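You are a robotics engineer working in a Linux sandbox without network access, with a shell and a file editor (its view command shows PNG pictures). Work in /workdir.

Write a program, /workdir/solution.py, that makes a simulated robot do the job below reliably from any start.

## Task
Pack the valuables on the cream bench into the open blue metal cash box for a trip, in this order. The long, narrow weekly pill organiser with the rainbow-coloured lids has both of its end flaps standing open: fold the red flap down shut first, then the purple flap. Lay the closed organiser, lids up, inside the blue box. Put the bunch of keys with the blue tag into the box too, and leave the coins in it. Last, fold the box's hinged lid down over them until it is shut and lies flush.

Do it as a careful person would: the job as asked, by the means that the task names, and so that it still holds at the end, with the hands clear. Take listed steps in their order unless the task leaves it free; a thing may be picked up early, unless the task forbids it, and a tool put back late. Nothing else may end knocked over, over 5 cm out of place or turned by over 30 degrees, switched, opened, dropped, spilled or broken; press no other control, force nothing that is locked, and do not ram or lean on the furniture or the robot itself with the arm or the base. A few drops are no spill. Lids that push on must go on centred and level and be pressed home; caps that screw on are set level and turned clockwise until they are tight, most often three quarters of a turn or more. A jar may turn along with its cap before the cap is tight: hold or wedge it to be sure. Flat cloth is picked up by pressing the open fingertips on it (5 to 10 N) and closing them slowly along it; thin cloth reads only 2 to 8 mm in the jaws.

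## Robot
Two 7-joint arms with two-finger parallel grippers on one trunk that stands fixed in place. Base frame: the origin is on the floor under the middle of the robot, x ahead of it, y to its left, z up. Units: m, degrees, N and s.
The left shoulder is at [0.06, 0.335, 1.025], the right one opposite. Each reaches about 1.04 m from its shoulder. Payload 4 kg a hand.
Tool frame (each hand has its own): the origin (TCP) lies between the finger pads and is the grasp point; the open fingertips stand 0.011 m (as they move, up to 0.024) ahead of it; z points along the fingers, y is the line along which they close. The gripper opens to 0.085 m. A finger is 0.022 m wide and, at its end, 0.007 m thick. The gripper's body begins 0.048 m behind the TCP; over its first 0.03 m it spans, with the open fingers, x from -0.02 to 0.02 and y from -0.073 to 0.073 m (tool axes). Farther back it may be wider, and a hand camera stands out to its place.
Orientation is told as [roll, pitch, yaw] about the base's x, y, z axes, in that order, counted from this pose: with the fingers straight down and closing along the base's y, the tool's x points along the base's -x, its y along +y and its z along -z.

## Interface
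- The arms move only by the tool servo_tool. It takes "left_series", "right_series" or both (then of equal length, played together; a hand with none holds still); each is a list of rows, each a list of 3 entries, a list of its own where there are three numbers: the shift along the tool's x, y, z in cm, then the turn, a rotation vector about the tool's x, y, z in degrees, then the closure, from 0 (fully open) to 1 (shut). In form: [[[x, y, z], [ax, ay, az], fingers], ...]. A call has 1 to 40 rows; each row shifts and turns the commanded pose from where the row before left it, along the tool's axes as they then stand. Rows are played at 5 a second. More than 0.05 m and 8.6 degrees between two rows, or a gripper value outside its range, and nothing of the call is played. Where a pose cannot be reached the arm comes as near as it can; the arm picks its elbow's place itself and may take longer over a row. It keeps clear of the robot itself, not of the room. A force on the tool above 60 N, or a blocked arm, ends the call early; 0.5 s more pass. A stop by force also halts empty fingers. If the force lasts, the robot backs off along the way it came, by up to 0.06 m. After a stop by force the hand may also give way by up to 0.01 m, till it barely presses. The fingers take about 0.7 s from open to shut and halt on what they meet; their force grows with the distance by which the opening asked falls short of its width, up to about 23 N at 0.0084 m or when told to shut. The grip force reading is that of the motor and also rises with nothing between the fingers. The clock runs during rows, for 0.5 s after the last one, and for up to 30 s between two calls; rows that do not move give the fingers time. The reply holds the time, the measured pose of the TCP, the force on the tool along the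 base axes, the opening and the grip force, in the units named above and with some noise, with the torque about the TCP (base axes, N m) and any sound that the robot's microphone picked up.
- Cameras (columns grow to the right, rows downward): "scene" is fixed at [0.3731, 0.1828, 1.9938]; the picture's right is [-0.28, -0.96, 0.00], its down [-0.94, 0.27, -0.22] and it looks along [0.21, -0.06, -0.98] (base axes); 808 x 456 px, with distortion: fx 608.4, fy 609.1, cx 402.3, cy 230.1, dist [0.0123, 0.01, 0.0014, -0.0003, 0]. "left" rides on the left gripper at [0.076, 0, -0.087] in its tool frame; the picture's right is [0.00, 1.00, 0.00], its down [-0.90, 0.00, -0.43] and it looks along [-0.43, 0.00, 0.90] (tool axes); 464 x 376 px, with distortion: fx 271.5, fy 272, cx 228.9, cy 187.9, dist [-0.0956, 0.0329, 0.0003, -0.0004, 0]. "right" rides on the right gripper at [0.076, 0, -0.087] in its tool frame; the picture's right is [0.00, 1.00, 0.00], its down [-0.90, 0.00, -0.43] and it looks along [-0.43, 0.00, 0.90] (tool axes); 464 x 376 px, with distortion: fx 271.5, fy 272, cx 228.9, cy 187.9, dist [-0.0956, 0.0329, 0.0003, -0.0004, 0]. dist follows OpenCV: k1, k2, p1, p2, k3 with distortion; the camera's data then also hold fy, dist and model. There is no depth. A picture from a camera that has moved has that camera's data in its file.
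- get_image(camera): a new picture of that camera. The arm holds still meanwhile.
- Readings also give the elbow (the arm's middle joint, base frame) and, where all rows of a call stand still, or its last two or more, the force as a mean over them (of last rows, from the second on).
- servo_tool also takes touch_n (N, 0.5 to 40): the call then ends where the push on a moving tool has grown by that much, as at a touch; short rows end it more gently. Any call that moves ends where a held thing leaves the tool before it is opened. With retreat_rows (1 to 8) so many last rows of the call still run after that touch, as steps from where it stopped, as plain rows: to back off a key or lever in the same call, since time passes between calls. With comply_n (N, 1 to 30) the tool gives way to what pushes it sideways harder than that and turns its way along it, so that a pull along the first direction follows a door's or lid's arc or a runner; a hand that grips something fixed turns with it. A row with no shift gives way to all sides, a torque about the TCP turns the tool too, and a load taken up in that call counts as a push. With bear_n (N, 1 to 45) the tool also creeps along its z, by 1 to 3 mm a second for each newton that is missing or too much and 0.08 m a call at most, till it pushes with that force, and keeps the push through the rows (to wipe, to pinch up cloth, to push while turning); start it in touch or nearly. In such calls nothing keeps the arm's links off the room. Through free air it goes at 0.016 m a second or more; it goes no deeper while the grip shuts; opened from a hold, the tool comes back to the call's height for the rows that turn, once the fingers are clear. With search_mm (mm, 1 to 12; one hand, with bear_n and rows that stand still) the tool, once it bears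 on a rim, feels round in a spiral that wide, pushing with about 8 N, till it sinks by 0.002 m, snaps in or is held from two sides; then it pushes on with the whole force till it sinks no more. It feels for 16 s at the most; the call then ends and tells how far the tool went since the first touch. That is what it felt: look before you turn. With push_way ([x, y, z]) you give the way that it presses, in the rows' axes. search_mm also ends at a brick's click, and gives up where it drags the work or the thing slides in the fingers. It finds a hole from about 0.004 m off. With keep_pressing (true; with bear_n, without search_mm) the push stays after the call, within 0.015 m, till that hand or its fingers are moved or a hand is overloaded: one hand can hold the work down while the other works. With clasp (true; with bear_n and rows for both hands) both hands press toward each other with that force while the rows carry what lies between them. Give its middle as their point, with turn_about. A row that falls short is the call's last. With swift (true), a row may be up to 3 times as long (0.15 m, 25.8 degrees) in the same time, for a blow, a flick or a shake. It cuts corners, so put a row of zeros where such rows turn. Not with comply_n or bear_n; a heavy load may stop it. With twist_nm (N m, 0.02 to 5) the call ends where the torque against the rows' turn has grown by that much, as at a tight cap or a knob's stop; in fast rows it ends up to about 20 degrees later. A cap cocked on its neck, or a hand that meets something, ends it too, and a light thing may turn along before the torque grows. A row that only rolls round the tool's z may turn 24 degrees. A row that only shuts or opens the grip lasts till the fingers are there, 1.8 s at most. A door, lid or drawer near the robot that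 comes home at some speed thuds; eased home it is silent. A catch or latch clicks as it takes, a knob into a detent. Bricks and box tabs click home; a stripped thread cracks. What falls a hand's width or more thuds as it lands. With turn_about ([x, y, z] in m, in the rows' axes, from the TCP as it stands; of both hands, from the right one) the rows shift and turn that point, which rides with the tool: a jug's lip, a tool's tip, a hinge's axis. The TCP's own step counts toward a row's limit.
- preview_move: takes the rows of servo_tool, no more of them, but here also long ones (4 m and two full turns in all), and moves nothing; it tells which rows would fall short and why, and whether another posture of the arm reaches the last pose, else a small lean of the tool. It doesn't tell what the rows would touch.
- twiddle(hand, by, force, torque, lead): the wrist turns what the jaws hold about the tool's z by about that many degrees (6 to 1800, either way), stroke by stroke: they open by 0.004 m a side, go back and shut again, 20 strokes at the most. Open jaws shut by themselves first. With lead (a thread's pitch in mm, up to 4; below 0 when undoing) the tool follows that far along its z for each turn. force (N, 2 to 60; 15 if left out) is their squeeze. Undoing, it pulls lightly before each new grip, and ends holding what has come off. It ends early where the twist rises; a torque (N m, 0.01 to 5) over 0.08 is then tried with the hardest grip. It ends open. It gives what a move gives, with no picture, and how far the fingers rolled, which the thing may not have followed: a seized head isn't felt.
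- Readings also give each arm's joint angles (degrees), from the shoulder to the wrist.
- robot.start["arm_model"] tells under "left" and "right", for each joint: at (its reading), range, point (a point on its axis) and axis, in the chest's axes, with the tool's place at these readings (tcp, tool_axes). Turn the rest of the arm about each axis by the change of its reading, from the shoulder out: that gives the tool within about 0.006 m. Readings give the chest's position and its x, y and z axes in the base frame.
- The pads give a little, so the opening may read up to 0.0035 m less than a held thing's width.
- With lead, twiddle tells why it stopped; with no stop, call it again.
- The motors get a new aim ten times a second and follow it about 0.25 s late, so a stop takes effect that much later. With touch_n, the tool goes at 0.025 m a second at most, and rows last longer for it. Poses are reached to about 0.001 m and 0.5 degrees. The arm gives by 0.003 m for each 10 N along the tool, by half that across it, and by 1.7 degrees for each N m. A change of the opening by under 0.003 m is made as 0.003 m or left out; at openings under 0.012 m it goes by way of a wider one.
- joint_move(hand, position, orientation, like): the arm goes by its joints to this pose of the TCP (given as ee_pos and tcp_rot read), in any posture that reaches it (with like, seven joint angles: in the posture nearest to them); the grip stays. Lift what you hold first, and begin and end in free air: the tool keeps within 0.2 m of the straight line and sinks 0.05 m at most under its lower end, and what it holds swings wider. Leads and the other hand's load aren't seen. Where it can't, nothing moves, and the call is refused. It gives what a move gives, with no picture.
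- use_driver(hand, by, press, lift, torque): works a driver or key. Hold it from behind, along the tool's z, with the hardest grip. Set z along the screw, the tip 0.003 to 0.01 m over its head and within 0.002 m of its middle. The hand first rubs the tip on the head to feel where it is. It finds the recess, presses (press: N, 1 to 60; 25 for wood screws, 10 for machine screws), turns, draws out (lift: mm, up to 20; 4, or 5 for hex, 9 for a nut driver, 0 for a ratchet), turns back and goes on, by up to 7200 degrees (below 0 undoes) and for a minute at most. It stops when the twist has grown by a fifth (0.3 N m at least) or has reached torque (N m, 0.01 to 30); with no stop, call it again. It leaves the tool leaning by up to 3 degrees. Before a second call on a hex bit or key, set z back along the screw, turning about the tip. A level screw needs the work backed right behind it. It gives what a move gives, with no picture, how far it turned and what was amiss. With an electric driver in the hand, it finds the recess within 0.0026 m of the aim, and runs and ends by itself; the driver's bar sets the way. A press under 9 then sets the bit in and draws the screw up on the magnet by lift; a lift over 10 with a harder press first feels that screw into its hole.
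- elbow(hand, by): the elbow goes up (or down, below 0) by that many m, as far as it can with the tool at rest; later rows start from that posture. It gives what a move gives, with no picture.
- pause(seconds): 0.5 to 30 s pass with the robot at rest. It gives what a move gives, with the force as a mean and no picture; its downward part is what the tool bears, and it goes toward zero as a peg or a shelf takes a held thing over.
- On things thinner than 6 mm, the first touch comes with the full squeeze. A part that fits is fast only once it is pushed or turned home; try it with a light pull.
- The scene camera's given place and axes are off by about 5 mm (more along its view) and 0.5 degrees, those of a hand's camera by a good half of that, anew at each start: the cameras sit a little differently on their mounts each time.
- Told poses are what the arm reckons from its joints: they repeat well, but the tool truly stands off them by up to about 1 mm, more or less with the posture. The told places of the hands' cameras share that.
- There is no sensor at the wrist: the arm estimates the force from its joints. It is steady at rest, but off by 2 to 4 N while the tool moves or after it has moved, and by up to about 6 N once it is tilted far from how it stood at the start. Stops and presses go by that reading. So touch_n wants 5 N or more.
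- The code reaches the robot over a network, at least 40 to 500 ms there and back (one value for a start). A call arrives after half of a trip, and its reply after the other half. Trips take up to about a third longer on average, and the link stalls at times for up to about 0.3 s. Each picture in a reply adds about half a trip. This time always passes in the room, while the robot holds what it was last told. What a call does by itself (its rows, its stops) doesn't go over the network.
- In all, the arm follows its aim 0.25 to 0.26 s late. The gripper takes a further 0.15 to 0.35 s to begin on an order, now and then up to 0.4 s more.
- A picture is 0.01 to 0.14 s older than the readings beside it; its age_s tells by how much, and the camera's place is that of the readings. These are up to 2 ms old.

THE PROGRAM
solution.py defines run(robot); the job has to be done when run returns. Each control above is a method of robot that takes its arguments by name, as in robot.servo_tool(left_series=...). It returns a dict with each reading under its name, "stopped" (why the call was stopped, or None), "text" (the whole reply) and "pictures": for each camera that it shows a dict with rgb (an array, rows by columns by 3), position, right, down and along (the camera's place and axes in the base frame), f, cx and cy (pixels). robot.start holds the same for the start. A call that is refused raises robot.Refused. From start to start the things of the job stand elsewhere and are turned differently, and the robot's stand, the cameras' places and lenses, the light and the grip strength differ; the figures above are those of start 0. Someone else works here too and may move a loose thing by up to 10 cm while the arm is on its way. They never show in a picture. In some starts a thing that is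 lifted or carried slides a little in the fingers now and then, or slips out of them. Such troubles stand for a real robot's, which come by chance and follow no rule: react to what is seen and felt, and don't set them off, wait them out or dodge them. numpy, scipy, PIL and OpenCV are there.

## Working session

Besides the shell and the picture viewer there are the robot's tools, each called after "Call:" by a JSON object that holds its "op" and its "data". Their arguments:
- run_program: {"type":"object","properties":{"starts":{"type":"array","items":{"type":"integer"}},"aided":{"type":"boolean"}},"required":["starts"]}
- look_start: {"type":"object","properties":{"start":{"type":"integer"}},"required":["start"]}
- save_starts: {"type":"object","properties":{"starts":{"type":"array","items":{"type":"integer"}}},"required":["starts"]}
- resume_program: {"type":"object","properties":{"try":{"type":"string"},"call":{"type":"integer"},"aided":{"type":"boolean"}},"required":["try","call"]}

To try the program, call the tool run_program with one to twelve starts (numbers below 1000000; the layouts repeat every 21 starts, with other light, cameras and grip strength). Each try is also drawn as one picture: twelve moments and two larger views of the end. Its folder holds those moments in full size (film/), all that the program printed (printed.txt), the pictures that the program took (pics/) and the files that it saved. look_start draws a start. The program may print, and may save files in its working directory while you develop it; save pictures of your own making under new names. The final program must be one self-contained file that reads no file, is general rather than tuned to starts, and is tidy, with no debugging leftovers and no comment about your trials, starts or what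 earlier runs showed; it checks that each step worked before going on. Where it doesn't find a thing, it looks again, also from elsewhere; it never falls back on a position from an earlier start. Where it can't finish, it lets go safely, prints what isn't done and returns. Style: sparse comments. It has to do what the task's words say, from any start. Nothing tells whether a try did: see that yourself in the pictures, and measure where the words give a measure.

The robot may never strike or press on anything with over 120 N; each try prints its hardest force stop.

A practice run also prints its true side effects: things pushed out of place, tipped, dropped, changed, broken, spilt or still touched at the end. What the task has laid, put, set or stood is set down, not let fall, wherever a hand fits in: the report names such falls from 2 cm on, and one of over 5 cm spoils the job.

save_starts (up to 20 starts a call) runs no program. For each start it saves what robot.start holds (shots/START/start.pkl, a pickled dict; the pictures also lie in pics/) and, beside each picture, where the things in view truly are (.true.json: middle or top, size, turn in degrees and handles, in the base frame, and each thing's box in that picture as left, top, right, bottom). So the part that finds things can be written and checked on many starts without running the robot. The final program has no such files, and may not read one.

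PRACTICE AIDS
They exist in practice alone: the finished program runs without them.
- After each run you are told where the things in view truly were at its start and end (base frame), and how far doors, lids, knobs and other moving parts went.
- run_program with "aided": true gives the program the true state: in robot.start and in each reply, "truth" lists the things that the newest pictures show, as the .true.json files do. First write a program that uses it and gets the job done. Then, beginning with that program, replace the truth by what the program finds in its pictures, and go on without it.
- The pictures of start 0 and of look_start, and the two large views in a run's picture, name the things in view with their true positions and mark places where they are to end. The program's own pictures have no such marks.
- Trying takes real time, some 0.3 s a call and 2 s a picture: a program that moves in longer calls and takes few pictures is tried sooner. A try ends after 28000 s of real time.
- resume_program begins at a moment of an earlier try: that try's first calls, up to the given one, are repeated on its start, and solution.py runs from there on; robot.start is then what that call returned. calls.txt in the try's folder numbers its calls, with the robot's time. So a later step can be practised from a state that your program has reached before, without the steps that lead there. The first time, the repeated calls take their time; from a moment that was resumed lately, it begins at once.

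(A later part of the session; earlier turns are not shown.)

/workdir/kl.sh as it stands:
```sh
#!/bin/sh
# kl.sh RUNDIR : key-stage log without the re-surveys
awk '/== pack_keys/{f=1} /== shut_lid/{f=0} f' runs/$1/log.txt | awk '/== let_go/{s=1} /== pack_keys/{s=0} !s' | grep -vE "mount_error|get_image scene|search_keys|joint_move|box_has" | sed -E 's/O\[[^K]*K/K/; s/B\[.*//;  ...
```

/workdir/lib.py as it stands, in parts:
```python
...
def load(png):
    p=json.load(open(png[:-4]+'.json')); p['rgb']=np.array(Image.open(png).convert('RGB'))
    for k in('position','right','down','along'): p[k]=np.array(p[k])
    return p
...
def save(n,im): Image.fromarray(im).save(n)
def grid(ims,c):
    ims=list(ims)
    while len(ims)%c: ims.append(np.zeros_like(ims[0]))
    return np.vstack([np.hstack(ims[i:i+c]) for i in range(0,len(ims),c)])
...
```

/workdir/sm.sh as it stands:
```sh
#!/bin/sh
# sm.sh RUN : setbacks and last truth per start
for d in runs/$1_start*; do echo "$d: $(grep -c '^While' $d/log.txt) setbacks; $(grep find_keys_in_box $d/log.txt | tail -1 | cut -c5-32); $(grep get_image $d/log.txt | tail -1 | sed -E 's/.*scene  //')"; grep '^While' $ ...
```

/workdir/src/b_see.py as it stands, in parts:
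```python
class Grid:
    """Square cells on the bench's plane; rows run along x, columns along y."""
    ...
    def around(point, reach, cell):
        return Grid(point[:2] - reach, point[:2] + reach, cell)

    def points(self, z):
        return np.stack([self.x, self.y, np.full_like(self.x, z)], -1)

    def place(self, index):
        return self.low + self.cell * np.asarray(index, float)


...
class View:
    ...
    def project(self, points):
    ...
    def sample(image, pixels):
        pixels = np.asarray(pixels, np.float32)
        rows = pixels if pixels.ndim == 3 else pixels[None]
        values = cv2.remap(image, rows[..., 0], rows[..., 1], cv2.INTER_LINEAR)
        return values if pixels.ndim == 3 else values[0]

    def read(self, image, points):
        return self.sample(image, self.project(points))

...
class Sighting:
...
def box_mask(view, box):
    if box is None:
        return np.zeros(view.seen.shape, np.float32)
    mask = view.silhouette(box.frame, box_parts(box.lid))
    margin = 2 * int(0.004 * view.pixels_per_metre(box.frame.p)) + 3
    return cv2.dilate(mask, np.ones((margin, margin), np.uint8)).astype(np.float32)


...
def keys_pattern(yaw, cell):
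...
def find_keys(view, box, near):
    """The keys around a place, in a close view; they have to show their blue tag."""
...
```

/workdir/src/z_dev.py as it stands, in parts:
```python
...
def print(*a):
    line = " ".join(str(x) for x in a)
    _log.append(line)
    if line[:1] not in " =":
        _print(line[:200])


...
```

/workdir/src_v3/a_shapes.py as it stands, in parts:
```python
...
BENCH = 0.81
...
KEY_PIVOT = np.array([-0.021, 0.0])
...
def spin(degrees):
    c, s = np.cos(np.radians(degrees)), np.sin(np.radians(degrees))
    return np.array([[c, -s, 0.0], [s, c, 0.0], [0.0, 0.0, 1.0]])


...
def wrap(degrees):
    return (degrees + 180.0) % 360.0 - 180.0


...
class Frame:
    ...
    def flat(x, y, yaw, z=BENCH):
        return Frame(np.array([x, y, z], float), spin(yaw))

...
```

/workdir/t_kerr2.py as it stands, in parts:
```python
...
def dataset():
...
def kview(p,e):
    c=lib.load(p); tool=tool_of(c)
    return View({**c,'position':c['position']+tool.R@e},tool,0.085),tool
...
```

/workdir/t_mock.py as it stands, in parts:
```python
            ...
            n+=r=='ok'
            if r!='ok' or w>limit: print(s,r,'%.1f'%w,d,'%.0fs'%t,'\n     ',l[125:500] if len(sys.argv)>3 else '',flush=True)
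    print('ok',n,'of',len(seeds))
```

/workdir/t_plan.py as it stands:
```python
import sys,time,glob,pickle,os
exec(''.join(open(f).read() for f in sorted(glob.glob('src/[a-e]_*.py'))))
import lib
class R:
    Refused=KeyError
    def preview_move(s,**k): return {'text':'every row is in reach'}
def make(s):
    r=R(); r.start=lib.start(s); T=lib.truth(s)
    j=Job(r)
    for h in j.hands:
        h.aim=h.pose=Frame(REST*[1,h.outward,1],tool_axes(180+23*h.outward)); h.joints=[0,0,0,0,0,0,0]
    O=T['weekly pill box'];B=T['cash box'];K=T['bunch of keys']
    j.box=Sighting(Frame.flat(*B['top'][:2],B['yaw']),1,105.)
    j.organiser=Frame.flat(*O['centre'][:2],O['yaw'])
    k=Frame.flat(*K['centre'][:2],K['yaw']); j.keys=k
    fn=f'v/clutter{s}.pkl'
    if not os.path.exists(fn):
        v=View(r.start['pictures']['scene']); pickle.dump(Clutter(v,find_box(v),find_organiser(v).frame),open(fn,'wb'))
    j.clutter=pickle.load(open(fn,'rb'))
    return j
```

```bash
cd /workdir && sed -i 's/l\[125:500\]/l[int(sys.argv[3]):int(sys.argv[4])]/' t_mock.py && python3 t_mock.py "range(21)" -1 45 170 | grep -v "^[0-9]" | cut -c1-140; time python3 t_mock.py "range(100,180)" 2.5 45 500
```

```text
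      46 | [0.0 g79 L15] Tl97 | [0.5 g85 L15] Tl64 | [1.4 g2 L40] Tl48 Cl21(h10 x0.64 n29) [0.0 g93 L30] Tl38 AT(0.65 -0.26 -91) | 
       | [0.1 g52 L0] Tl63 | [0.0 g52 L0] Tl48 | [0.8 g6 L10] Tl64 Cl16(h10 x0.62 n30) [0.0 g87 L30] Tl39 AT(0.63 -0.14 -81) | Tl84
      2 g67 L30] Tl67 | [0.0 g52 L0] Tl47 | [0.8 g5 L0] Tl64 Cl32(h30 x0.64 n36) [0.0 g45 L15] Tl38 AT(0.64 0.00 -172) | Tl45 [0.0 
      26 | [0.2 g33 L30] Tl60 | [0.0 g52 L0] Tl45 | [0.8 g5 L20] Tl61 Cl17(h10 x0.70 n38) [0.0 g118 L15] Tl39 AT(0.70 -0.05 91) | T
      .0 g71 L15] Tl101 | [0.0 g52 L0] Tl47 | [0.8 g5 L0] Tl64 Cl32(h11 x0.62 n30) [0.0 g56 L15] Tl38 AT(0.64 0.01 103) | Tl26 [0.0
      48 | [0.0 g52 L0] Tl63 | [0.0 g85 L15] Tl66 | [0.6 g6 L10] Tl64 Cl21(h10 x0.60 n37) [0.0 g118 L15] Tl39 AT(0.60 -0.11 89) | T
      .0 g52 L0] Tl63 | [0.0 g52 L0] Tl47 | [0.8 g5 L0] Tl64 Cl24(h11 x0.57 n23) [0.0 g115 L15] Tl38 AT(0.61 0.02 117) | Tl115 [0.0
      0 g52 L0] Tl63 | [0.0 g52 L0] Tl48 | [0.6 g6 L10] Tl64 Cl21(h10 x0.64 n22) [0.0 g44 L15] Tl39 AT(0.67 0.02 82) | Tl44 [0.0 g1
       | [1.2 g43 L30] Tl64 | [1.5 g30 L30] Tl61 | [1.1 g5 L0] Tl48 Cl10(h10 x0.64 n32) [0.0 g59 L15] Tl38 AT(0.64 -0.04 104) | Tl5
      25 | [0.0 g52 L0] Tl63 | [0.0 g52 L0] Tl47 | [0.6 g6 L10] Tl64 Cl16(h16 x0.59 n28) [0.0 g62 L15] Tl39 AT(0.61 -0.09 122) | Tl
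      28 | [0.0 g42 L30] Tl63 | [0.0 g42 L30] Tl36 | [0.6 g6 L10] Tl64 Cl21(h10 x0.59 n42) [0.0 g109 L15] Tl39 AT(0.65 -0.05 91) | 
       | [0.2 g17 L15] Tl71 | [0.0 g52 L0] Tl17 | [0.8 g5 L0] Tl45 Cl19(h11 x0.49 n20) [0.0 g49 L15] Tl38 AT(0.61 -0.08 134) | Tl39
      32 | [0.0 g52 L0] Tl63 | [1.0 g31 L30] Tl66 | [0.7 g5 L20] Tl60 Cl16(h10 x0.64 n20) [0.0 g118 L15] Tl39 AT(0.64 -0.11 -95) | 
      48 | [0.0 g52 L0] Tl63 | [0.0 g80 L15] Tl66 | [0.6 g6 L10] Tl64 Cl21(h10 x0.61 n35) [0.0 g110 L15] Tl39 AT(0.61 -0.06 82) | T
      27 | [1.1 g85 L15] Tl86 | [0.0 g41 L0] Tl31 | [0.6 g6 L10] Tl64 Cl21(h10 x0.59 n48) [0.0 g118 L15] Tl39 AT(0.59 -0.12 96) | T
      .0 g52 L0] Tl63 | [0.0 g52 L0] Tl47 | [0.6 g6 L10] Tl64 Cl32(h30 x0.59 n53) [0.0 g60 L15] Tl39 AT(0.63 -0.04 165) | Tl60 [0.0
      1 g19 L0] Tl12 | [0.0 g52 L0] Tl47 | [0.8 g5 L0] Tl64 Cl32(h30 x0.62 n33) [0.0 g118 L15] Tl38 AT(0.63 0.00 180) | Tl53 [0.0 g
      0 g52 L0] Tl63 | [0.0 g53 L0] Tl46 | [0.6 g6 L10] Tl60 Cl30(h21 x0.62 n57) [0.0 g42 L15] Tl39 AT(0.67 0.02 -103) | Tl42 [0.0 
       | [0.0 g52 L0] Tl63 | [0.5 g85 L15] Tl66 | [0.8 g5 L0] Tl64 Cl21(h10 x0.65 n19) [0.0 g42 L15] Tl38 AT(0.65 -0.01 -62) | Tl42
      29 | [0.0 g52 L0] Tl63 | [0.0 g52 L0] Tl48 | [0.6 g6 L10] Tl64 Cl21(h10 x0.60 n28) [0.0 g114 L15] Tl39 AT(0.61 -0.11 -112) | 
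       | [0.3 g31 L30] Tl30 | [0.0 g52 L0] Tl45 | [0.6 g6 L10] Tl64 Cl14(h27 x0.62 n68) [0.0 g45 L15] Tl39 AT(0.64 -0.08 -174) | Tl
ok 21 of 21
ok 80 of 80
real	7m34.959s
user	14m32.739s
sys	0m10.699s
```

Call:
{"op": "run_program", "data": {"starts": [103,102,109,3,16,17], "aided": true}}

```text
start 103: the program ran to its end; ended at 196 s after 86 calls; force stops 0; side effects: none; picture: runs/027_start103/film.png
truly, at the start (base frame, m): monday lid of the pill box middle [0.689, 0.263, 0.858], turned to 110.0 degrees (shut 0.0, open 110.0); sunday lid of the pill box middle [0.513, 0.292, 0.858], turned to 110.0 degrees (shut 0.0, open 110.0); weekly pill box middle [0.605, 0.304, 0.821], turned 171.0 degrees; cash box top [0.618, -0.116, 0.814], turned -112.0 degrees; bunch of keys middle [0.727, -0.519, 0.813], turned 34.0 degrees; cash box lid middle [0.739, -0.165, 0.944], turned to 105.0 degrees (shut 0.0, open 105.0); coin middle [0.593, -0.138, 0.815], turned 158.0 degrees; coin middle [0.604, -0.11, 0.815], turned 158.0 degrees; cash box middle [0.618, -0.116, 0.836], turned -112.0 degrees; saturday lid of the pill box middle [0.547, 0.318, 0.834], turned to -0.0 degrees (shut 0.0, open 110.0); coin middle [0.615, -0.083, 0.815], turned 158.0 degrees; coin middle [0.621, -0.149, 0.815], turned 158.0 degrees; friday lid of the pill box middle [0.576, 0.313, 0.834], turned to -0.0 degrees (shut 0.0, open 110.0); coin middle [0.632, -0.122, 0.815], turned 158.0 degrees; coin middle [0.643, -0.094, 0.815], turned 158.0 degrees; thursday lid of the pill box middle [0.606, 0.308, 0.834], turned to -0.0 degrees (shut 0.0, open 110.0)
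truly, at the end (base frame, m): monday lid of the pill box middle [0.637, -0.025, 0.84], turned to -0.0 degrees (shut 0.0, open 110.0); sunday lid of the pill box middle [0.571, -0.19, 0.84], turned to -0.0 degrees (shut 0.0, open 110.0); weekly pill box middle [0.608, -0.109, 0.827], turned -112.0 degrees; cash box top [0.618, -0.116, 0.814], turned -112.0 degrees; cash box lid middle [0.616, -0.115, 0.886], turned to -0.0 degrees (shut 0.0, open 105.0)
truly, parts that move: monday lid of the pill box turns from 0 (shut) to 110 (open) degrees: 110 at the start, -0 to 110 on the way, -0 at the end; sunday lid of the pill box turns from 0 (shut) to 110 (open) degrees: 110 at the start, -0 to 110 on the way, -0 at the end; cash box lid turns from 0 (shut) to 105 (open) degrees: 105 at the start, -0 to 105 on the way, -0 at the end; saturday lid of the pill box turns from 0 (shut) to 110 (open) degrees: -0 at the start, -0 to -0 on the way, -0 at the end; friday lid of the pill box turns from 0 (shut) to 110 (open) degrees: -0 at the start, -0 to -0 on the way, -0 at the end; thursday lid of the pill box turns from 0 (shut) to 110 (open) degrees: -0 at the start, -0 to -0 on the way, -0 at the end; wednesday lid of the pill box turns from 0 (shut) to 110 (open) degrees: -0 at the start, -0 to -0 on the way, -0 at the end; tuesday lid of the pill box turns from 0 (shut) to 110 (open) degrees: -0 at the start, -0 to -0 on the way, -0 at the end
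The box is packed and shut.

start 102: the program ran to its end; ended at 217 s after 89 calls; force stops 0; side effects: none; picture: runs/027_start102/film.png
truly, at the start (base frame, m): monday lid of the pill box middle [0.604, 0.454, 0.858], turned to 110.0 degrees (shut 0.0, open 110.0); sunday lid of the pill box middle [0.738, 0.336, 0.858], turned to 110.0 degrees (shut 0.0, open 110.0); weekly pill box middle [0.653, 0.375, 0.821], turned -41.0 degrees; cash box top [0.631, -0.018, 0.814], turned 118.0 degrees; bunch of keys middle [0.612, -0.262, 0.813], turned -70.0 degrees; cash box lid middle [0.517, -0.08, 0.944], turned to 105.0 degrees (shut 0.0, open 105.0); coin middle [0.604, 0.001, 0.815], turned 28.0 degrees; coin middle [0.618, -0.025, 0.815], turned 28.0 degrees; cash box middle [0.631, -0.018, 0.836], turned 118.0 degrees; tuesday lid of the pill box middle [0.606, 0.411, 0.834], turned to -0.0 degrees (shut 0.0, open 110.0); coin middle [0.632, -0.052, 0.815], turned 28.0 degrees; wednesday lid of the pill box middle [0.628, 0.392, 0.834], turned to -0.0 degrees (shut 0.0, open 110.0); coin middle [0.63, 0.015, 0.815], turned 28.0 degrees; coin middle [0.644, -0.011, 0.815], turned 28.0 degrees; thursday lid of the pill box middle [0.65, 0.372, 0.834], turned to -0.0 degrees (shut 0.0, open 110.0); coin middle [0.658, -0.037, 0.815], turned 28.0 degrees
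truly, at the end (base frame, m): monday lid of the pill box middle [0.606, 0.071, 0.84], turned to -0.0 degrees (shut 0.0, open 110.0); sunday lid of the pill box middle [0.691, -0.086, 0.84], turned to -0.0 degrees (shut 0.0, open 110.0); weekly pill box middle [0.652, -0.006, 0.827], turned -61.0 degrees; cash box top [0.631, -0.018, 0.814], turned 118.0 degrees; bunch of keys middle [0.613, -0.072, 0.817], turned -63.0 degrees; cash box lid middle [0.633, -0.017, 0.886], turned to -0.0 degrees (shut 0.0, open 105.0)
truly, parts that move: monday lid of the pill box turns from 0 (shut) to 110 (open) degrees: 110 at the start, -0 to 110 on the way, -0 at the end; sunday lid of the pill box turns from 0 (shut) to 110 (open) degrees: 110 at the start, -0 to 110 on the way, -0 at the end; cash box lid turns from 0 (shut) to 105 (open) degrees: 105 at the start, -0 to 105 on the way, -0 at the end; tuesday lid of the pill box turns from 0 (shut) to 110 (open) degrees: -0 at the start, -0 to -0 on the way, -0 at the end; wednesday lid of the pill box turns from 0 (shut) to 110 (open) degrees: -0 at the start, -0 to -0 on the way, -0 at the end; thursday lid of the pill box turns from 0 (shut) to 110 (open) degrees: -0 at the start, -0 to -0 on the way, -0 at the end; friday lid of the pill box turns from 0 (shut) to 110 (open) degrees: -0 at the start, -0 to -0 on the way, -0 at the end; saturday lid of the pill box turns from 0 (shut) to 110 (open) degrees: -0 at the start, -0 to -0 on the way, -0 at the end
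The box is packed and shut.

start 109: the program ran to its end; ended at 292 s after 111 calls; force stops 0; side effects: none; picture: runs/027_start109/film.png
truly, at the start (base frame, m): monday lid of the pill box middle [0.715, 0.529, 0.858], turned to 110.0 degrees (shut 0.0, open 110.0); sunday lid of the pill box middle [0.548, 0.466, 0.858], turned to 110.0 degrees (shut 0.0, open 110.0); weekly pill box middle [0.622, 0.523, 0.821], turned -159.0 degrees; cash box top [0.626, 0.007, 0.814], turned 103.0 degrees; bunch of keys middle [0.737, -0.461, 0.813], turned -106.0 degrees; cash box lid middle [0.499, -0.022, 0.944], turned to 105.0 degrees (shut 0.0, open 105.0); cash box middle [0.626, 0.007, 0.836], turned 103.0 degrees; coin middle [0.611, 0.004, 0.815], turned 13.0 degrees; coin middle [0.618, -0.026, 0.815], turned 13.0 degrees; coin middle [0.605, 0.033, 0.815], turned 13.0 degrees; coin middle [0.641, 0.01, 0.815], turned 13.0 degrees; coin middle [0.647, -0.019, 0.815], turned 13.0 degrees; coin middle [0.634, 0.039, 0.815], turned 13.0 degrees; saturday lid of the pill box middle [0.565, 0.506, 0.834], turned to -0.0 degrees (shut 0.0, open 110.0); friday lid of the pill box middle [0.593, 0.516, 0.834], turned to -0.0 degrees (shut 0.0, open 110.0); thursday lid of the pill box middle [0.621, 0.527, 0.834], turned to -0.0 degrees (shut 0.0, open 110.0)
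truly, at the end (base frame, m): monday lid of the pill box middle [0.622, 0.097, 0.84], turned to -0.0 degrees (shut 0.0, open 110.0); sunday lid of the pill box middle [0.662, -0.077, 0.84], turned to -0.0 degrees (shut 0.0, open 110.0); weekly pill box middle [0.646, 0.011, 0.827], turned -77.0 degrees; cash box top [0.625, 0.007, 0.814], turned 103.0 degrees; cash box lid middle [0.627, 0.007, 0.886], turned to -0.0 degrees (shut 0.0, open 105.0)
truly, parts that move: monday lid of the pill box turns from 0 (shut) to 110 (open) degrees: 110 at the start, -0 to 110 on the way, -0 at the end; sunday lid of the pill box turns from 0 (shut) to 110 (open) degrees: 110 at the start, -0 to 110 on the way, -0 at the end; cash box lid turns from 0 (shut) to 105 (open) degrees: 105 at the start, -0 to 105 on the way, -0 at the end; saturday lid of the pill box turns from 0 (shut) to 110 (open) degrees: -0 at the start, -0 to -0 on the way, -0 at the end; friday lid of the pill box turns from 0 (shut) to 110 (open) degrees: -0 at the start, -0 to -0 on the way, -0 at the end; thursday lid of the pill box turns from 0 (shut) to 110 (open) degrees: -0 at the start, -0 to -0 on the way, -0 at the end; wednesday lid of the pill box turns from 0 (shut) to 110 (open) degrees: -0 at the start, -0 to -0 on the way, -0 at the end; tuesday lid of the pill box turns from 0 (shut) to 110 (open) degrees: -0 at the start, -0 to -0 on the way, -0 at the end
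The box is packed and shut.

start 3: the program ran to its end; ended at 381 s after 145 calls; force stops 0; side effects: none; picture: runs/027_start3/film.png
truly, at the start (base frame, m): monday lid of the pill box middle [0.81, 0.467, 0.858], turned to 110.0 degrees (shut 0.0, open 110.0); sunday lid of the pill box middle [0.67, 0.357, 0.858], turned to 110.0 degrees (shut 0.0, open 110.0); weekly pill box middle [0.723, 0.433, 0.821], turned -142.0 degrees; cash box top [0.717, -0.05, 0.814], turned -89.0 degrees; bunch of keys middle [0.714, -0.382, 0.813], turned -84.0 degrees; cash box lid middle [0.847, -0.047, 0.944], turned to 105.0 degrees (shut 0.0, open 105.0)
truly, at the end (base frame, m): monday lid of the pill box middle [0.706, -0.134, 0.84], turned to -0.0 degrees (shut 0.0, open 110.0); sunday lid of the pill box middle [0.702, 0.044, 0.84], turned to -0.0 degrees (shut 0.0, open 110.0); weekly pill box middle [0.7, -0.045, 0.827], turned 91.0 degrees; cash box top [0.717, -0.05, 0.814], turned -89.0 degrees; bunch of keys middle [0.764, -0.052, 0.818], turned -101.0 degrees; cash box lid middle [0.715, -0.05, 0.886], turned to -0.0 degrees (shut 0.0, open 105.0)
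truly, parts that move: monday lid of the pill box turns from 0 (shut) to 110 (open) degrees: 110 at the start, -0 to 110 on the way, -0 at the end; sunday lid of the pill box turns from 0 (shut) to 110 (open) degrees: 110 at the start, -0 to 110 on the way, -0 at the end; cash box lid turns from 0 (shut) to 105 (open) degrees: 105 at the start, -0 to 105 on the way, -0 at the end; saturday lid of the pill box turns from 0 (shut) to 110 (open) degrees: -0 at the start, -0 to -0 on the way, -0 at the end; thursday lid of the pill box turns from 0 (shut) to 110 (open) degrees: -0 at the start, -0 to -0 on the way, -0 at the end; wednesday lid of the pill box turns from 0 (shut) to 110 (open) degrees: -0 at the start, -0 to -0 on the way, -0 at the end; friday lid of the pill box turns from 0 (shut) to 110 (open) degrees: -0 at the start, -0 to -0 on the way, -0 at the end; tuesday lid of the pill box turns from 0 (shut) to 110 (open) degrees: -0 at the start, -0 to -0 on the way, -0 at the end
While putting the keys into the box: the keys have moved.
While putting the keys into the box: the keys have moved.
The box is packed and shut.

start 16: the program ran to its end; ended at 225 s after 88 calls; force stops 0; side effects: none; picture: runs/027_start16/film.png
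truly, at the start (base frame, m): monday lid of the pill box middle [0.646, 0.28, 0.858], turned to 110.0 degrees (shut 0.0, open 110.0); sunday lid of the pill box middle [0.542, 0.425, 0.858], turned to 110.0 degrees (shut 0.0, open 110.0); weekly pill box middle [0.616, 0.368, 0.821], turned 126.0 degrees; cash box top [0.633, 0.024, 0.814], turned 0.0 degrees; bunch of keys middle [0.749, -0.327, 0.813], turned -117.0 degrees; cash box lid middle [0.634, 0.154, 0.944], turned to 105.0 degrees (shut 0.0, open 105.0); coin middle [0.603, 0.009, 0.815], turned -90.0 degrees; coin middle [0.603, 0.039, 0.815], turned -90.0 degrees; cash box middle [0.633, 0.024, 0.836], turned 0.0 degrees; coin middle [0.633, 0.009, 0.815], turned -90.0 degrees; coin middle [0.633, 0.039, 0.815], turned -90.0 degrees; coin middle [0.663, 0.009, 0.815], turned -90.0 degrees; coin middle [0.663, 0.039, 0.815], turned -90.0 degrees; pestle middle [0.82, 0.01, 0.89], turned -90.0 degrees
truly, at the end (base frame, m): monday lid of the pill box middle [0.725, 0.004, 0.84], turned to -0.0 degrees (shut 0.0, open 110.0); sunday lid of the pill box middle [0.547, 0.006, 0.84], turned to -0.0 degrees (shut 0.0, open 110.0); weekly pill box middle [0.636, 0.001, 0.827], turned 180.0 degrees; cash box top [0.633, 0.024, 0.814], turned 0.0 degrees; cash box lid middle [0.633, 0.022, 0.886], turned to -0.0 degrees (shut 0.0, open 105.0)
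truly, parts that move: monday lid of the pill box turns from 0 (shut) to 110 (open) degrees: 110 at the start, -0 to 110 on the way, -0 at the end; sunday lid of the pill box turns from 0 (shut) to 110 (open) degrees: 110 at the start, -0 to 110 on the way, -0 at the end; cash box lid turns from 0 (shut) to 105 (open) degrees: 105 at the start, -0 to 105 on the way, -0 at the end; saturday lid of the pill box turns from 0 (shut) to 110 (open) degrees: -0 at the start, -0 to -0 on the way, -0 at the end; friday lid of the pill box turns from 0 (shut) to 110 (open) degrees: -0 at the start, -0 to -0 on the way, -0 at the end; thursday lid of the pill box turns from 0 (shut) to 110 (open) degrees: -0 at the start, -0 to -0 on the way, -0 at the end; wednesday lid of the pill box turns from 0 (shut) to 110 (open) degrees: -0 at the start, -0 to -0 on the way, -0 at the end; tuesday lid of the pill box turns from 0 (shut) to 110 (open) degrees: -0 at the start, -0 to -0 on the way, -0 at the end
The box is packed and shut.

start 17: the program ran to its end; ended at 290 s after 105 calls; force stops 0; side effects: none; picture: runs/027_start17/film.png
truly, at the start (base frame, m): monday lid of the pill box middle [0.525, 0.412, 0.858], turned to 110.0 degrees (shut 0.0, open 110.0); sunday lid of the pill box middle [0.7, 0.444, 0.858], turned to 110.0 degrees (shut 0.0, open 110.0); weekly pill box middle [0.617, 0.402, 0.821], turned 10.0 degrees; cash box top [0.65, 0.028, 0.814], turned 77.0 degrees; bunch of keys middle [0.714, -0.248, 0.813], turned -73.0 degrees; cash box lid middle [0.523, 0.056, 0.944], turned to 105.0 degrees (shut 0.0, open 105.0); tuesday lid of the pill box middle [0.559, 0.387, 0.834], turned to -0.0 degrees (shut 0.0, open 110.0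); coin middle [0.629, 0.002, 0.815], turned -13.0 degrees; wednesday lid of the pill box middle [0.589, 0.393, 0.834], turned to -0.0 degrees (shut 0.0, open 110.0); coin middle [0.635, 0.031, 0.815], turned -13.0 degrees; cash box middle [0.65, 0.028, 0.836], turned 77.0 degrees; coin middle [0.658, -0.005, 0.815], turned -13.0 degrees; coin middle [0.642, 0.06, 0.815], turned -13.0 degrees; thursday lid of the pill box middle [0.618, 0.398, 0.834], turned to -0.0 degrees (shut 0.0, open 110.0); coin middle [0.665, 0.025, 0.815], turned -13.0 degrees
truly, at the end (base frame, m): monday lid of the pill box middle [0.651, -0.062, 0.84], turned to -0.0 degrees (shut 0.0, open 110.0); sunday lid of the pill box middle [0.688, 0.112, 0.84], turned to -0.0 degrees (shut 0.0, open 110.0); weekly pill box middle [0.665, 0.026, 0.827], turned 78.0 degrees; cash box top [0.65, 0.028, 0.814], turned 77.0 degrees; bunch of keys middle [0.602, -0.001, 0.817], turned -102.0 degrees; cash box lid middle [0.652, 0.027, 0.886], turned to -0.0 degrees (shut 0.0, open 105.0)
truly, parts that move: monday lid of the pill box turns from 0 (shut) to 110 (open) degrees: 110 at the start, -0 to 110 on the way, -0 at the end; sunday lid of the pill box turns from 0 (shut) to 110 (open) degrees: 110 at the start, -0 to 110 on the way, -0 at the end; cash box lid turns from 0 (shut) to 105 (open) degrees: 105 at the start, -0 to 105 on the way, -0 at the end; tuesday lid of the pill box turns from 0 (shut) to 110 (open) degrees: -0 at the start, -0 to -0 on the way, -0 at the end; wednesday lid of the pill box turns from 0 (shut) to 110 (open) degrees: -0 at the start, -0 to -0 on the way, -0 at the end; thursday lid of the pill box turns from 0 (shut) to 110 (open) degrees: -0 at the start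, -0 to -0 on the way, -0 at the end; friday lid of the pill box turns from 0 (shut) to 110 (open) degrees: -0 at the start, -0 to -0 on the way, -0 at the end; saturday lid of the pill box turns from 0 (shut) to 110 (open) degrees: -0 at the start, -0 to -0 on the way, -0 at the end
The box is packed and shut.
```

```bash
cd /workdir; ./sm.sh 027; grep -c "slide: done" runs/027*/log.txt; ./kl.sh 027_start3 | head -50; ./kl.sh 027_start109 | head -40
```

```text
runs/027_start102: 0 setbacks; find_keys_in_box: q0.67 lid ; O[0.652, -0.006, 0.827] -61.0 t0 K[0.613, -0.072, 0.817] -63.0 t0 B[0.631, -0.018, 0.836] 118.0 t0 
runs/027_start103: 0 setbacks; find_keys_in_box: q0.69 lid ; O[0.608, -0.109, 0.827] -112.0 t0 K[0.673, -0.093, 0.817] 65.0 t0 B[0.618, -0.116, 0.836] -112.0 t0 
runs/027_start109: 0 setbacks; find_keys_in_box: q0.71 lid ; O[0.646, 0.011, 0.827] -77.0 t0 K[0.574, 0.037, 0.817] -78.0 t0 B[0.625, 0.007, 0.836] 103.0 t0 
runs/027_start16: 0 setbacks; find_keys_in_box: q0.71 lid ; O[0.636, 0.001, 0.827] 180.0 t0 K[0.636, 0.061, 0.818] 2.0 t9 B[0.633, 0.024, 0.836] 0.0 t0 
runs/027_start17: 0 setbacks; find_keys_in_box: q0.72 lid ; O[0.665, 0.026, 0.827] 78.0 t0 K[0.602, -0.001, 0.817] -102.0 t0 B[0.65, 0.028, 0.836] 77.0 t0 
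runs/027_start3: 2 setbacks; find_keys_in_box: q0.80 lid ; O[0.7, -0.045, 0.827] 91.0 t0 K[0.764, -0.052, 0.818] -101.0 t8 B[0.717, -0.05, 0.836] -89.0 t0 
While putting the keys into the box: the keys have moved.
While putting the keys into the box: the keys have moved.
runs/027_start102/log.txt:0
runs/027_start103/log.txt:0
runs/027_start109/log.txt:1
runs/027_start16/log.txt:0
runs/027_start17/log.txt:1
runs/027_start3/log.txt:1
== pack_keys
  [57] t146 l n21 tn- [0.329, 0.45, 1.1] F [0.1, -1.3, 0.8] w 0.0852  
    choose: right [0.69, -0.414, 0.954] yaw -120 lean [-11.0, -11.0] d0.632 bend 68-68 wind 241/241 
  [60] t156 r n15 tn- [0.69, -0.415, 0.955] F [0.4, -3.5, 1.5] w 0.0852  
  [61] get_image right  K[0.714, -0.382, 0.813] -84.0 t0 
    find_keys: q0.83 [0.717, -0.383, 0.81] yaw -82.0 ERR [2.5, -0.5] 2.0 
    choose: right [0.717, -0.383, 0.822] yaw -172 lean [-0.0, -0.0] d0.683 bend 73-83 wind 181/179 
  [63] t165 r n10 tn- [0.717, -0.384, 0.898] F [1.5, -1.6, 0.8] w 0.0852  
  [64] get_image right  K[0.714, -0.382, 0.813] -84.0 t0 
    find_keys: q0.69 [0.727, -0.376, 0.81] yaw -50.0 ERR [12.5, 6.5] 34.0 
While putting the keys into the box: the keys have moved.
== pack_keys
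  [73] t194 r n19 tn- [0.329, -0.45, 1.1] F [1.1, 0.0, 0.2] w 0.0852  
    choose: right [0.674, -0.385, 0.954] yaw 180 lean [-15.0, 0.0] d0.582 bend 58-58 wind 165/165 
  [76] t203 r n14 tn- [0.675, -0.388, 0.954] F [0.7, -3.5, 0.5] w 0.0852  
  [77] get_image right  K[0.714, -0.382, 0.813] -84.0 t0 
    find_keys: q0.82 [0.716, -0.382, 0.81] yaw -82.0 ERR [1.5, 0.0] 2.0 
    plan_slides: 0.3 
    choose: right [0.704, -0.316, 0.84] yaw 150 lean [-0.0, -0.0] d0.681 bend 73-82 wind 142/135 
  [79] t212 r n7 tn- [0.714, -0.378, 0.9] F [1.7, -1.7, 1.3] w 0.0  
  [80] t216 r n15 tn5 [0.715, -0.378, 0.841] F [2.1, -0.5, 2.9] w 0.0 stopped in row 15 (right hand): TOUCH 
  [81] t217 r n1 tn- [0.715, -0.378, 0.841] F [2.7, -2.8, 7.5] w 0.0  
  [82] t221 r n15 tn- [0.705, -0.318, 0.84] F [2.7, -5.3, 6.8] w 0.0  
  [83] t223 r n5 tn- [0.704, -0.315, 0.9] F [3.1, -1.9, -0.2] w 0.0  
    slide: done 
== pack_keys
  [92] t248 l n21 tn- [0.328, 0.451, 1.099] F [0.4, -0.8, 0.4] w 0.0852  
    choose: right [0.671, -0.288, 0.954] yaw 150 lean [-11.0, 11.0] d0.609 bend 71-71 wind 118/118 
  [95] t258 r n15 tn- [0.672, -0.287, 0.954] F [0.1, -2.2, -0.6] w 0.0852  
  [96] get_image right  K[0.702, -0.321, 0.813] -84.0 t0 
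    find_keys: q0.71 [0.714, -0.322, 0.81] yaw -108.0 ERR [11.5, -1.0] -24.0 
    choose: right [0.714, -0.322, 0.822] yaw 162 lean [-0.0, -0.0] d0.678 bend 72-82 wind 150/148 
  [98] t263 r n5 tn- [0.713, -0.321, 0.897] F [3.1, -0.3, 3.0] w 0.0852  
  [99] get_image right  K[0.702, -0.321, 0.813] -84.0 t0 
    find_keys: q0.74 [0.705, -0.317, 0.81] yaw -84.0 ERR [2.5, 4.0] -0.0 
While putting the keys into the box: the keys have moved.
== pack_keys
  [108] t290 r n19 tn- [0.329, -0.447, 1.101] F [2.6, 1.0, 1.0] w 0.0852  
    choose: right [0.661, -0.322, 0.954] yaw 180 lean [-15.0, 0.0] d0.569 bend 57-57 wind 156/156 
  [111] t299 r n14 tn- [0.662, -0.321, 0.954] F [1.9, -1.3, 1.1] w 0.0852  
  [112] get_image right  K[0.702, -0.321, 0.813] -84.0 t0 
    find_keys: q0.81 [0.703, -0.32, 0.81] yaw -82.0 ERR [1.0, 0.5] 2.0 
    choose: right [0.703, -0.32, 0.822] yaw -172 lean [-0.0, -0.0] d0.668 bend 70-80 wind 174/172 
  [114] t305 r n4 tn- [0.704, -0.32, 0.898] F [0.7, -1.1, -0.4] w 0.0852  
  [115] get_image right  K[0.702, -0.321, 0.813] -84.0 t0 
    find_keys: q0.79 [0.704, -0.32, 0.81] yaw -82.0 ERR [2.0, 1.5] 2.0 
  [116] t312 r n16 tn8 [0.704, -0.319, 0.822] F [2.3, -2.3, 2.6] w 0.0852  
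  [117] t314 r n1 tn- [0.705, -0.319, 0.827] F [2.1, -1.5, 5.3] w 0.07  
  [118] t316 r n3 tn- [0.704, -0.319, 0.847] F [0.8, -1.9, -1.4] w 0.07  
    choose: right [0.758, -0.05, 0.838] yaw -179 lean [-24.0, 0.0] d0.660 bend 52-59 wind 135/130 
== pack_keys
  [48] t123 l n20 tn- [0.33, 0.451, 1.101] F [-1.1, 2.4, -0.5] w 0.0848  
    choose: right [0.693, -0.471, 0.955] yaw -150 lean [-15.0, 0.0] d0.613 bend 61-61 wind 207/207 
  [52] t135 r n15 tn- [0.693, -0.471, 0.955] F [0.8, 0.1, 0.8] w 0.0852  
  [53] get_image right  K[0.737, -0.461, 0.813] -106.0 t0 
    find_keys: q0.83 [0.738, -0.46, 0.81] yaw -106.0 ERR [1.0, 1.0] 0.0 
    plan_slides: 1.1 
    choose: right [0.647, -0.527, 0.842] yaw -120 lean [-21.0, 21.0] d0.568 bend 43-54 wind 198/191 
  [55] t147 r n8 tn- [0.71, -0.435, 0.894] F [-0.5, -0.4, 0.0] w 0.0  
  [56] t151 r n15 tn5 [0.732, -0.456, 0.841] F [0.7, 1.5, 2.7] w 0.0 stopped in row 15 (right hand): TOUCH 
  [57] t152 r n1 tn- [0.732, -0.456, 0.84] F [0.5, 2.1, 6.0] w 0.0  
  [58] t159 r n28 tn- [0.647, -0.526, 0.84] F [1.5, 2.6, 5.0] w 0.0  
  [59] t160 r n5 tn- [0.625, -0.506, 0.894] F [0.8, 0.8, 0.2] w 0.0  
    slide: done 
== pack_keys
  [74] t196 l n19 tn- [0.33, 0.449, 1.099] F [-0.9, -0.5, -2.9] w 0.0848  
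    choose: right [0.644, -0.545, 0.962] yaw -120 lean [-0.0, -0.0] d0.668 bend 85-85 wind 248/248 
  [77] t205 r n13 tn- [0.643, -0.545, 0.963] F [0.9, -0.2, 1.3] w 0.0852  
  [78] get_image right  K[0.648, -0.531, 0.813] -105.0 t0 
    find_keys: q0.80 [0.651, -0.53, 0.81] yaw -106.0 ERR [3.0, 1.0] -1.0 
    choose: right [0.651, -0.53, 0.822] yaw 164 lean [-0.0, -0.0] d0.648 bend 67-76 wind 168/166 
  [80] t214 r n17 tn- [0.65, -0.529, 0.897] F [1.2, 0.5, 1.2] w 0.0852  
  [81] get_image right  K[0.648, -0.531, 0.813] -105.0 t0 
    find_keys: q0.75 [0.649, -0.53, 0.81] yaw -102.0 ERR [1.0, 1.0] 3.0 
  [82] t221 r n17 tn8 [0.648, -0.529, 0.822] F [0.0, 0.2, 1.0] w 0.0852  
  [83] t223 r n1 tn- [0.649, -0.529, 0.826] F [1.7, 2.6, 5.2] w 0.07  
  [84] t225 r n3 tn- [0.648, -0.529, 0.847] F [1.3, -0.1, -1.7] w 0.07  
    choose: right [0.577, 0.037, 0.834] yaw -167 lean [6.0, -0.0] d0.689 bend 79-88 wind 149/148 
  [86] t236 r n26 tn- [0.574, 0.037, 0.901] F [1.0, 0.1, 1.1] w 0.07  
  [88] t242 r n21 tn5 [0.576, 0.037, 0.832] F [3.0, 0.2, 1.6] w 0.07 stopped in row 20 (right hand): TOUCH 
  [89] t243 r n1 tn- [0.574, 0.037, 0.832] F [1.2, 0.6, 0.7] w 0.0848  
  [90] t245 r n5 tn- [0.576, 0.037, 0.902] F [1.8, -1.1, -0.1] w 0.0848  
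    choose: right [0.61, -0.038, 0.968] yaw -120 lean [11.0, -11.0] d0.697 bend 94-94 wind 208/208 
  [92] t248 r n9 tn- [0.61, -0.037, 0.968] F [0.6, 0.6, 0.2] w 0.0848  
  [93] get_image right  K[0.574, 0.037, 0.817] -78.0 t0 
    find_keys_in_box: q0.71 [0.584, 0.036, 0.816] yaw -40.0 ERR [9.9, -1.5] 38.0 
```

```bash
cd /workdir && cat > t_kbad.py <<'E'
exec(open('t_kerr2.py').read().split("if __name__=='__main__':\n  D")[0])
D=dataset(); pickle.dump(D,open('v/keys.pkl','wb'))
D=[d for d in D if '027_start3/' in d[0]]
xs=np.arange(-0.06,0.06,0.0005); X,Y=np.meshgrid(xs,-xs)
got={}
_m=match_keys
def match_keys(marks,known,grid,*a):
    got['m']=(marks,grid); return _m(marks,known,grid,*a)
A=[];B=[]
for p,e,K,yaw,tilt,Bx,byaw in D:
    v,tool=kview(p,e); box=Sighting(Frame.flat(*Bx[:2],byaw),1,105.)
    s=find_keys(v,box,K); print(p,s and (round(s.quality,2),wrap(s.frame.yaw-yaw)))
    P=Frame.flat(*K[:2],yaw,0.813)(np.stack([X,Y,0*X],-1))
    im=cv2.remap(v.rgb,*v.project(P).astype(np.float32).transpose(2,0,1),cv2.INTER_CUBIC).clip(0,1)
    m,g=got['m']; I=((P[...,:2]-g.low)/g.cell).astype(np.float32)
    A.append((im*255).astype(np.uint8)); B.append(np.dstack([(cv2.remap(m,I[...,1],I[...,0],cv2.INTER_LINEAR)*255).astype(np.uint8)]*3))
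lib.save('v/kbad.png',lib.grid(A+B,len(A)))
E
python3 t_kbad.py
```

```text
runs/027_start3/pics/082_right.png (0.82, 1.9999999999999716)
runs/027_start3/pics/086_right.png (0.69, 32.0)
runs/027_start3/pics/102_right.png (0.83, 1.9999999999999716)
runs/027_start3/pics/124_right.png None
runs/027_start3/pics/128_right.png (0.73, 1.9999999999999716)
runs/027_start3/pics/142_right.png (0.81, 1.9999999999999716)
runs/027_start3/pics/145_right.png (0.78, 1.9999999999999716)
```

View /workdir/v/kbad.png

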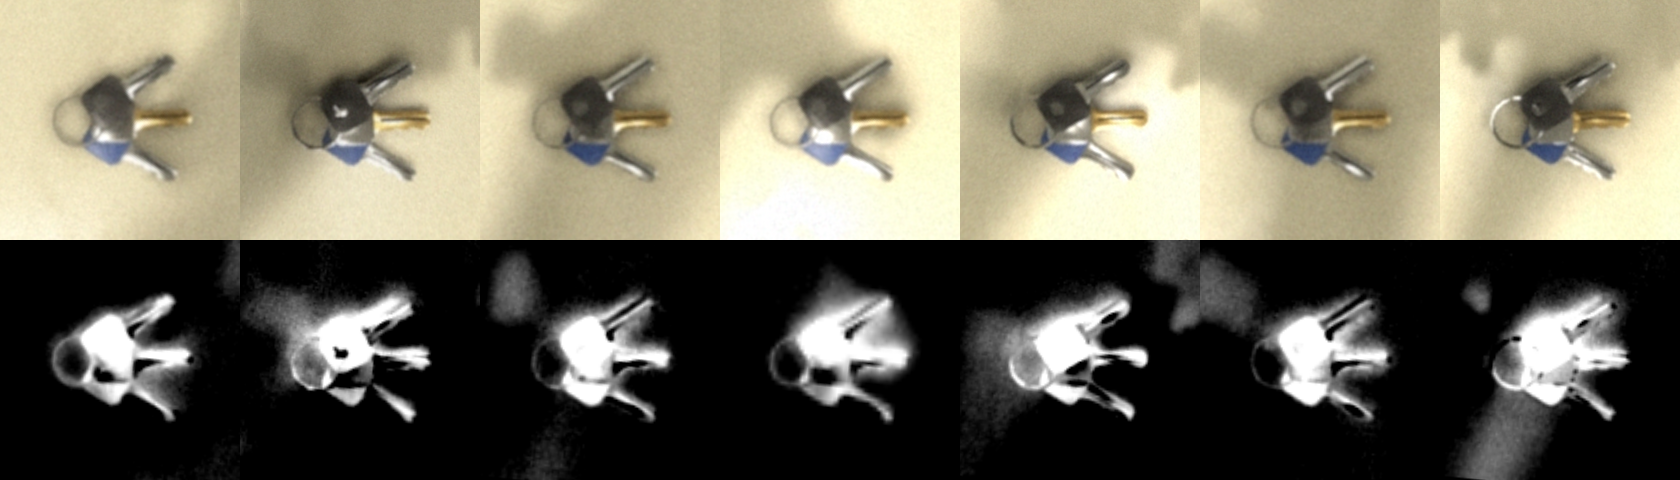

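```bash
cd /workdir && cat > t_kv.py <<'E'
import os; os.environ['OMP_NUM_THREADS']='1'; os.environ['OPENBLAS_NUM_THREADS']='1'
exec(open('t_kerr2.py').read().split("if __name__=='__main__':\n  D")[0])
from multiprocessing import Pool
cv2.setNumThreads(1)
D=pickle.load(open('v/keys.pkl','rb'))
def blade(yaw,cell):
    size, fine = 2 * int(0.052 / cell) + 1, 4
    image = np.zeros((size * fine, size * fine), np.float32)
    pts=np.array([(0.028, -0.0035), (0.054, -0.003), (0.054, 0.003), (0.028, 0.0035)])+KEY_PIVOT
    t=pts@spin(yaw)[:2,:2].T
    cv2.fillPoly(image,[np.round(t[:, ::-1] / cell * fine + (size * fine - 1) / 2).astype(np.int32)],1.0)
    im=cv2.resize(image,(size,size),interpolation=cv2.INTER_AREA); return im/im.sum()
def gather(image, kernel): return cv2.filter2D(image, -1, kernel, borderType=cv2.BORDER_CONSTANT)
def corr(marks,known,grid,yaws):
    blur, scores = 0.0012 / grid.cell, []
    marks = cv2.GaussianBlur(marks, (0, 0), blur)
    for yaw in yaws:
        pattern = cv2.GaussianBlur(keys_pattern(yaw, grid.cell), (0, 0), blur)
        near = (ndimage.distance_transform_edt(pattern < 0.2) * grid.cell < 0.014).astype(np.float32)
        n = gather(known, near) + 1e-3
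        m, t = gather(known * marks, near), gather(known, pattern)
        shared = gather(known * marks, pattern) - m * t / n
        spread = ((gather(known * marks ** 2, near) - m * m / n + 0.01 * n) * (gather(known, pattern ** 2) - t * t / n).clip(1e-3))
        scores.append(shared / np.sqrt(spread.clip(1e-6)) * np.clip((t / pattern.sum() - 0.4) / 0.4, 0, 1))
    return np.array(scores)
def one(a):
    p,e,K,yaw,tilt,Bx,byaw=a
    view,tool=kview(p,e); box=Sighting(Frame.flat(*Bx[:2],byaw),1,105.); hidden=box_mask(view,box)
    if np.linalg.norm(view.eye-K)>0.33: return None
    px=view.project(K)
    if not(20<px[0]<444 and 20<px[1]<356): return None
    grid=Grid.around(K,0.075,0.001); yaws=yaw+np.arange(-42,43,2)
    pixels = view.project(grid.points(BENCH + 0.002))
    top = view.sample(view.rgb, pixels)
    known = (view.sample(view.seen * (1 - hidden), pixels) > 0.9).astype(np.float32)
    small = cv2.resize(top, None, fx=grid.cell / 0.005, fy=grid.cell / 0.005, interpolation=cv2.INTER_AREA)
    ground = cv2.morphologyEx(cv2.medianBlur(small, 3), cv2.MORPH_CLOSE, np.ones((11, 11), np.uint8))
    ratio = top / (cv2.resize(ground, top.shape[1::-1]) + 0.02)
    dark=np.clip((1 - ratio.min(2) - 0.1) / 0.45, 0, 1).astype(np.float32)
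    warm=np.log((top[...,0]+0.03)/(top[...,2]+0.03)); warm=cv2.GaussianBlur(warm,(0,0),0.8); w0=np.median(warm[known>0]); warm=warm-w0
    brass=np.clip((warm-0.12)/0.25,0,1).astype(np.float32)*known
    chroma=np.clip((np.abs(warm)-0.06)/0.2,0,1).astype(np.float32)
    B=np.array([gather(brass,blade(y,grid.cell)) for y in yaws])
    C0=corr(dark,known,grid,yaws); C1=corr(0.5*(dark+chroma),known,grid,yaws)
    out={}
    for name,S,C in [('cur',C0,C0),('b.15',C0+0.15*B,C0),('b.3',C0+0.3*B,C0),('chr',C1,C1),('chr b.15',C1+0.15*B,C1),('chr b.3',C1+0.3*B,C1)]:
        i=np.unravel_index(np.argmax(S),S.shape); er=(np.r_[grid.place(i[1:]),0]-K)*[1000,1000,0]@spin(yaw)
        other=S[np.abs(yaws-yaw)>20].max(); good=S[np.abs(yaws-yaw)<10].max()
        out[name]=(er[0],er[1],yaws[i[0]]-yaw,C[i],good-other,B[i])
    return p,tilt,np.linalg.norm(view.eye-K)<0.2,out,w0
with Pool(2) as P: R_=[r for r in P.map(one,D) if r]
pickle.dump(R_,open('v/kv.pkl','wb'))
R_=[r for r in R_ if r[3]['cur'][3]>0.55]
print(len(R_),'w0',np.percentile([r[4] for r in R_],[0,50,100]).round(2))
for name in R_[0][3]:
  for near in (True,False):
    a=np.array([r[3][name] for r in R_ if r[2]==near]); ok=np.abs(a[:,2])<12; b=a[ok]
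    print('%9s'%name,'near' if near else 'far ',len(a),'bad',(~ok).sum(),'along %.1f %.1f across %.1f %.1f max %.1f yaw %.1f %.1f'%(b[:,0].mean(),b[:,0].std(),b[:,1].mean(),b[:,1].std(),np.abs(b[:,1]).max(),b[:,2].mean(),b[:,2].std()),'q',np.percentile(a[:,3],[0,50]).round(2),'margin',np.percentile(a[:,4],[0,10,50]).round(2),'brass',np.percentile(a[:,5],[0,10,50]).round(2))
E
time python3 t_kv.py
```

```text
100 w0 [0.08 0.16 0.3 ]
      cur near 47 bad 2 along -0.3 1.6 across 0.9 1.3 max 3.5 yaw 1.1 2.3 q [0.68 0.76] margin [-0.01  0.04  0.09] brass [0.   0.4  0.59]
      cur far  53 bad 1 along 0.7 1.2 across 0.7 1.2 max 2.9 yaw 0.6 1.5 q [0.71 0.8 ] margin [-0.04  0.08  0.13] brass [0.36 0.6  0.78]
     b.15 near 47 bad 0 along 0.1 1.6 across 0.7 1.4 max 6.2 yaw 0.1 2.3 q [0.67 0.76] margin [0.03 0.06 0.13] brass [0.32 0.47 0.66]
     b.15 far  53 bad 1 along 0.9 1.1 across 0.6 1.0 max 2.5 yaw 0.4 1.5 q [0.71 0.8 ] margin [-0.02  0.11  0.18] brass [0.41 0.65 0.81]
      b.3 near 47 bad 1 along 0.5 1.5 across 0.5 1.3 max 3.2 yaw 0.2 2.2 q [0.65 0.75] margin [0.03 0.07 0.16] brass [0.32 0.51 0.69]
      b.3 far  53 bad 0 along 0.9 1.1 across 0.6 1.0 max 4.0 yaw 0.4 1.8 q [0.66 0.8 ] margin [0.01 0.14 0.21] brass [0.41 0.67 0.82]
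      chr near 47 bad 0 along 0.1 1.1 across -0.4 1.6 max 4.0 yaw 2.7 3.9 q [0.69 0.76] margin [0.05 0.06 0.12] brass [0.27 0.36 0.64]
      chr far  53 bad 0 along 0.7 0.9 across -0.3 1.4 max 3.6 yaw 2.3 2.5 q [0.61 0.78] margin [0.07 0.08 0.12] brass [0.42 0.64 0.77]
 chr b.15 near 47 bad 0 along 0.3 1.2 across -0.6 0.9 max 2.0 yaw 2.6 3.2 q [0.69 0.76] margin [0.06 0.07 0.18] brass [0.32 0.52 0.64]
 chr b.15 far  53 bad 0 along 0.8 0.9 across -0.2 1.1 max 2.7 yaw 2.2 2.7 q [0.61 0.78] margin [0.09 0.12 0.19] brass [0.42 0.64 0.81]
  chr b.3 near 47 bad 0 along 0.6 1.2 across -0.6 0.9 max 3.2 yaw 2.4 2.9 q [0.69 0.75] margin [0.07 0.1  0.19] brass [0.33 0.52 0.66]
  chr b.3 far  53 bad 0 along 0.9 0.9 across -0.2 1.1 max 2.2 yaw 2.2 2.5 q [0.6  0.78] margin [0.12 0.14 0.22] brass [0.42 0.64 0.82]
real	7m4.892s
user	13m25.022s
sys	0m2.565s
```

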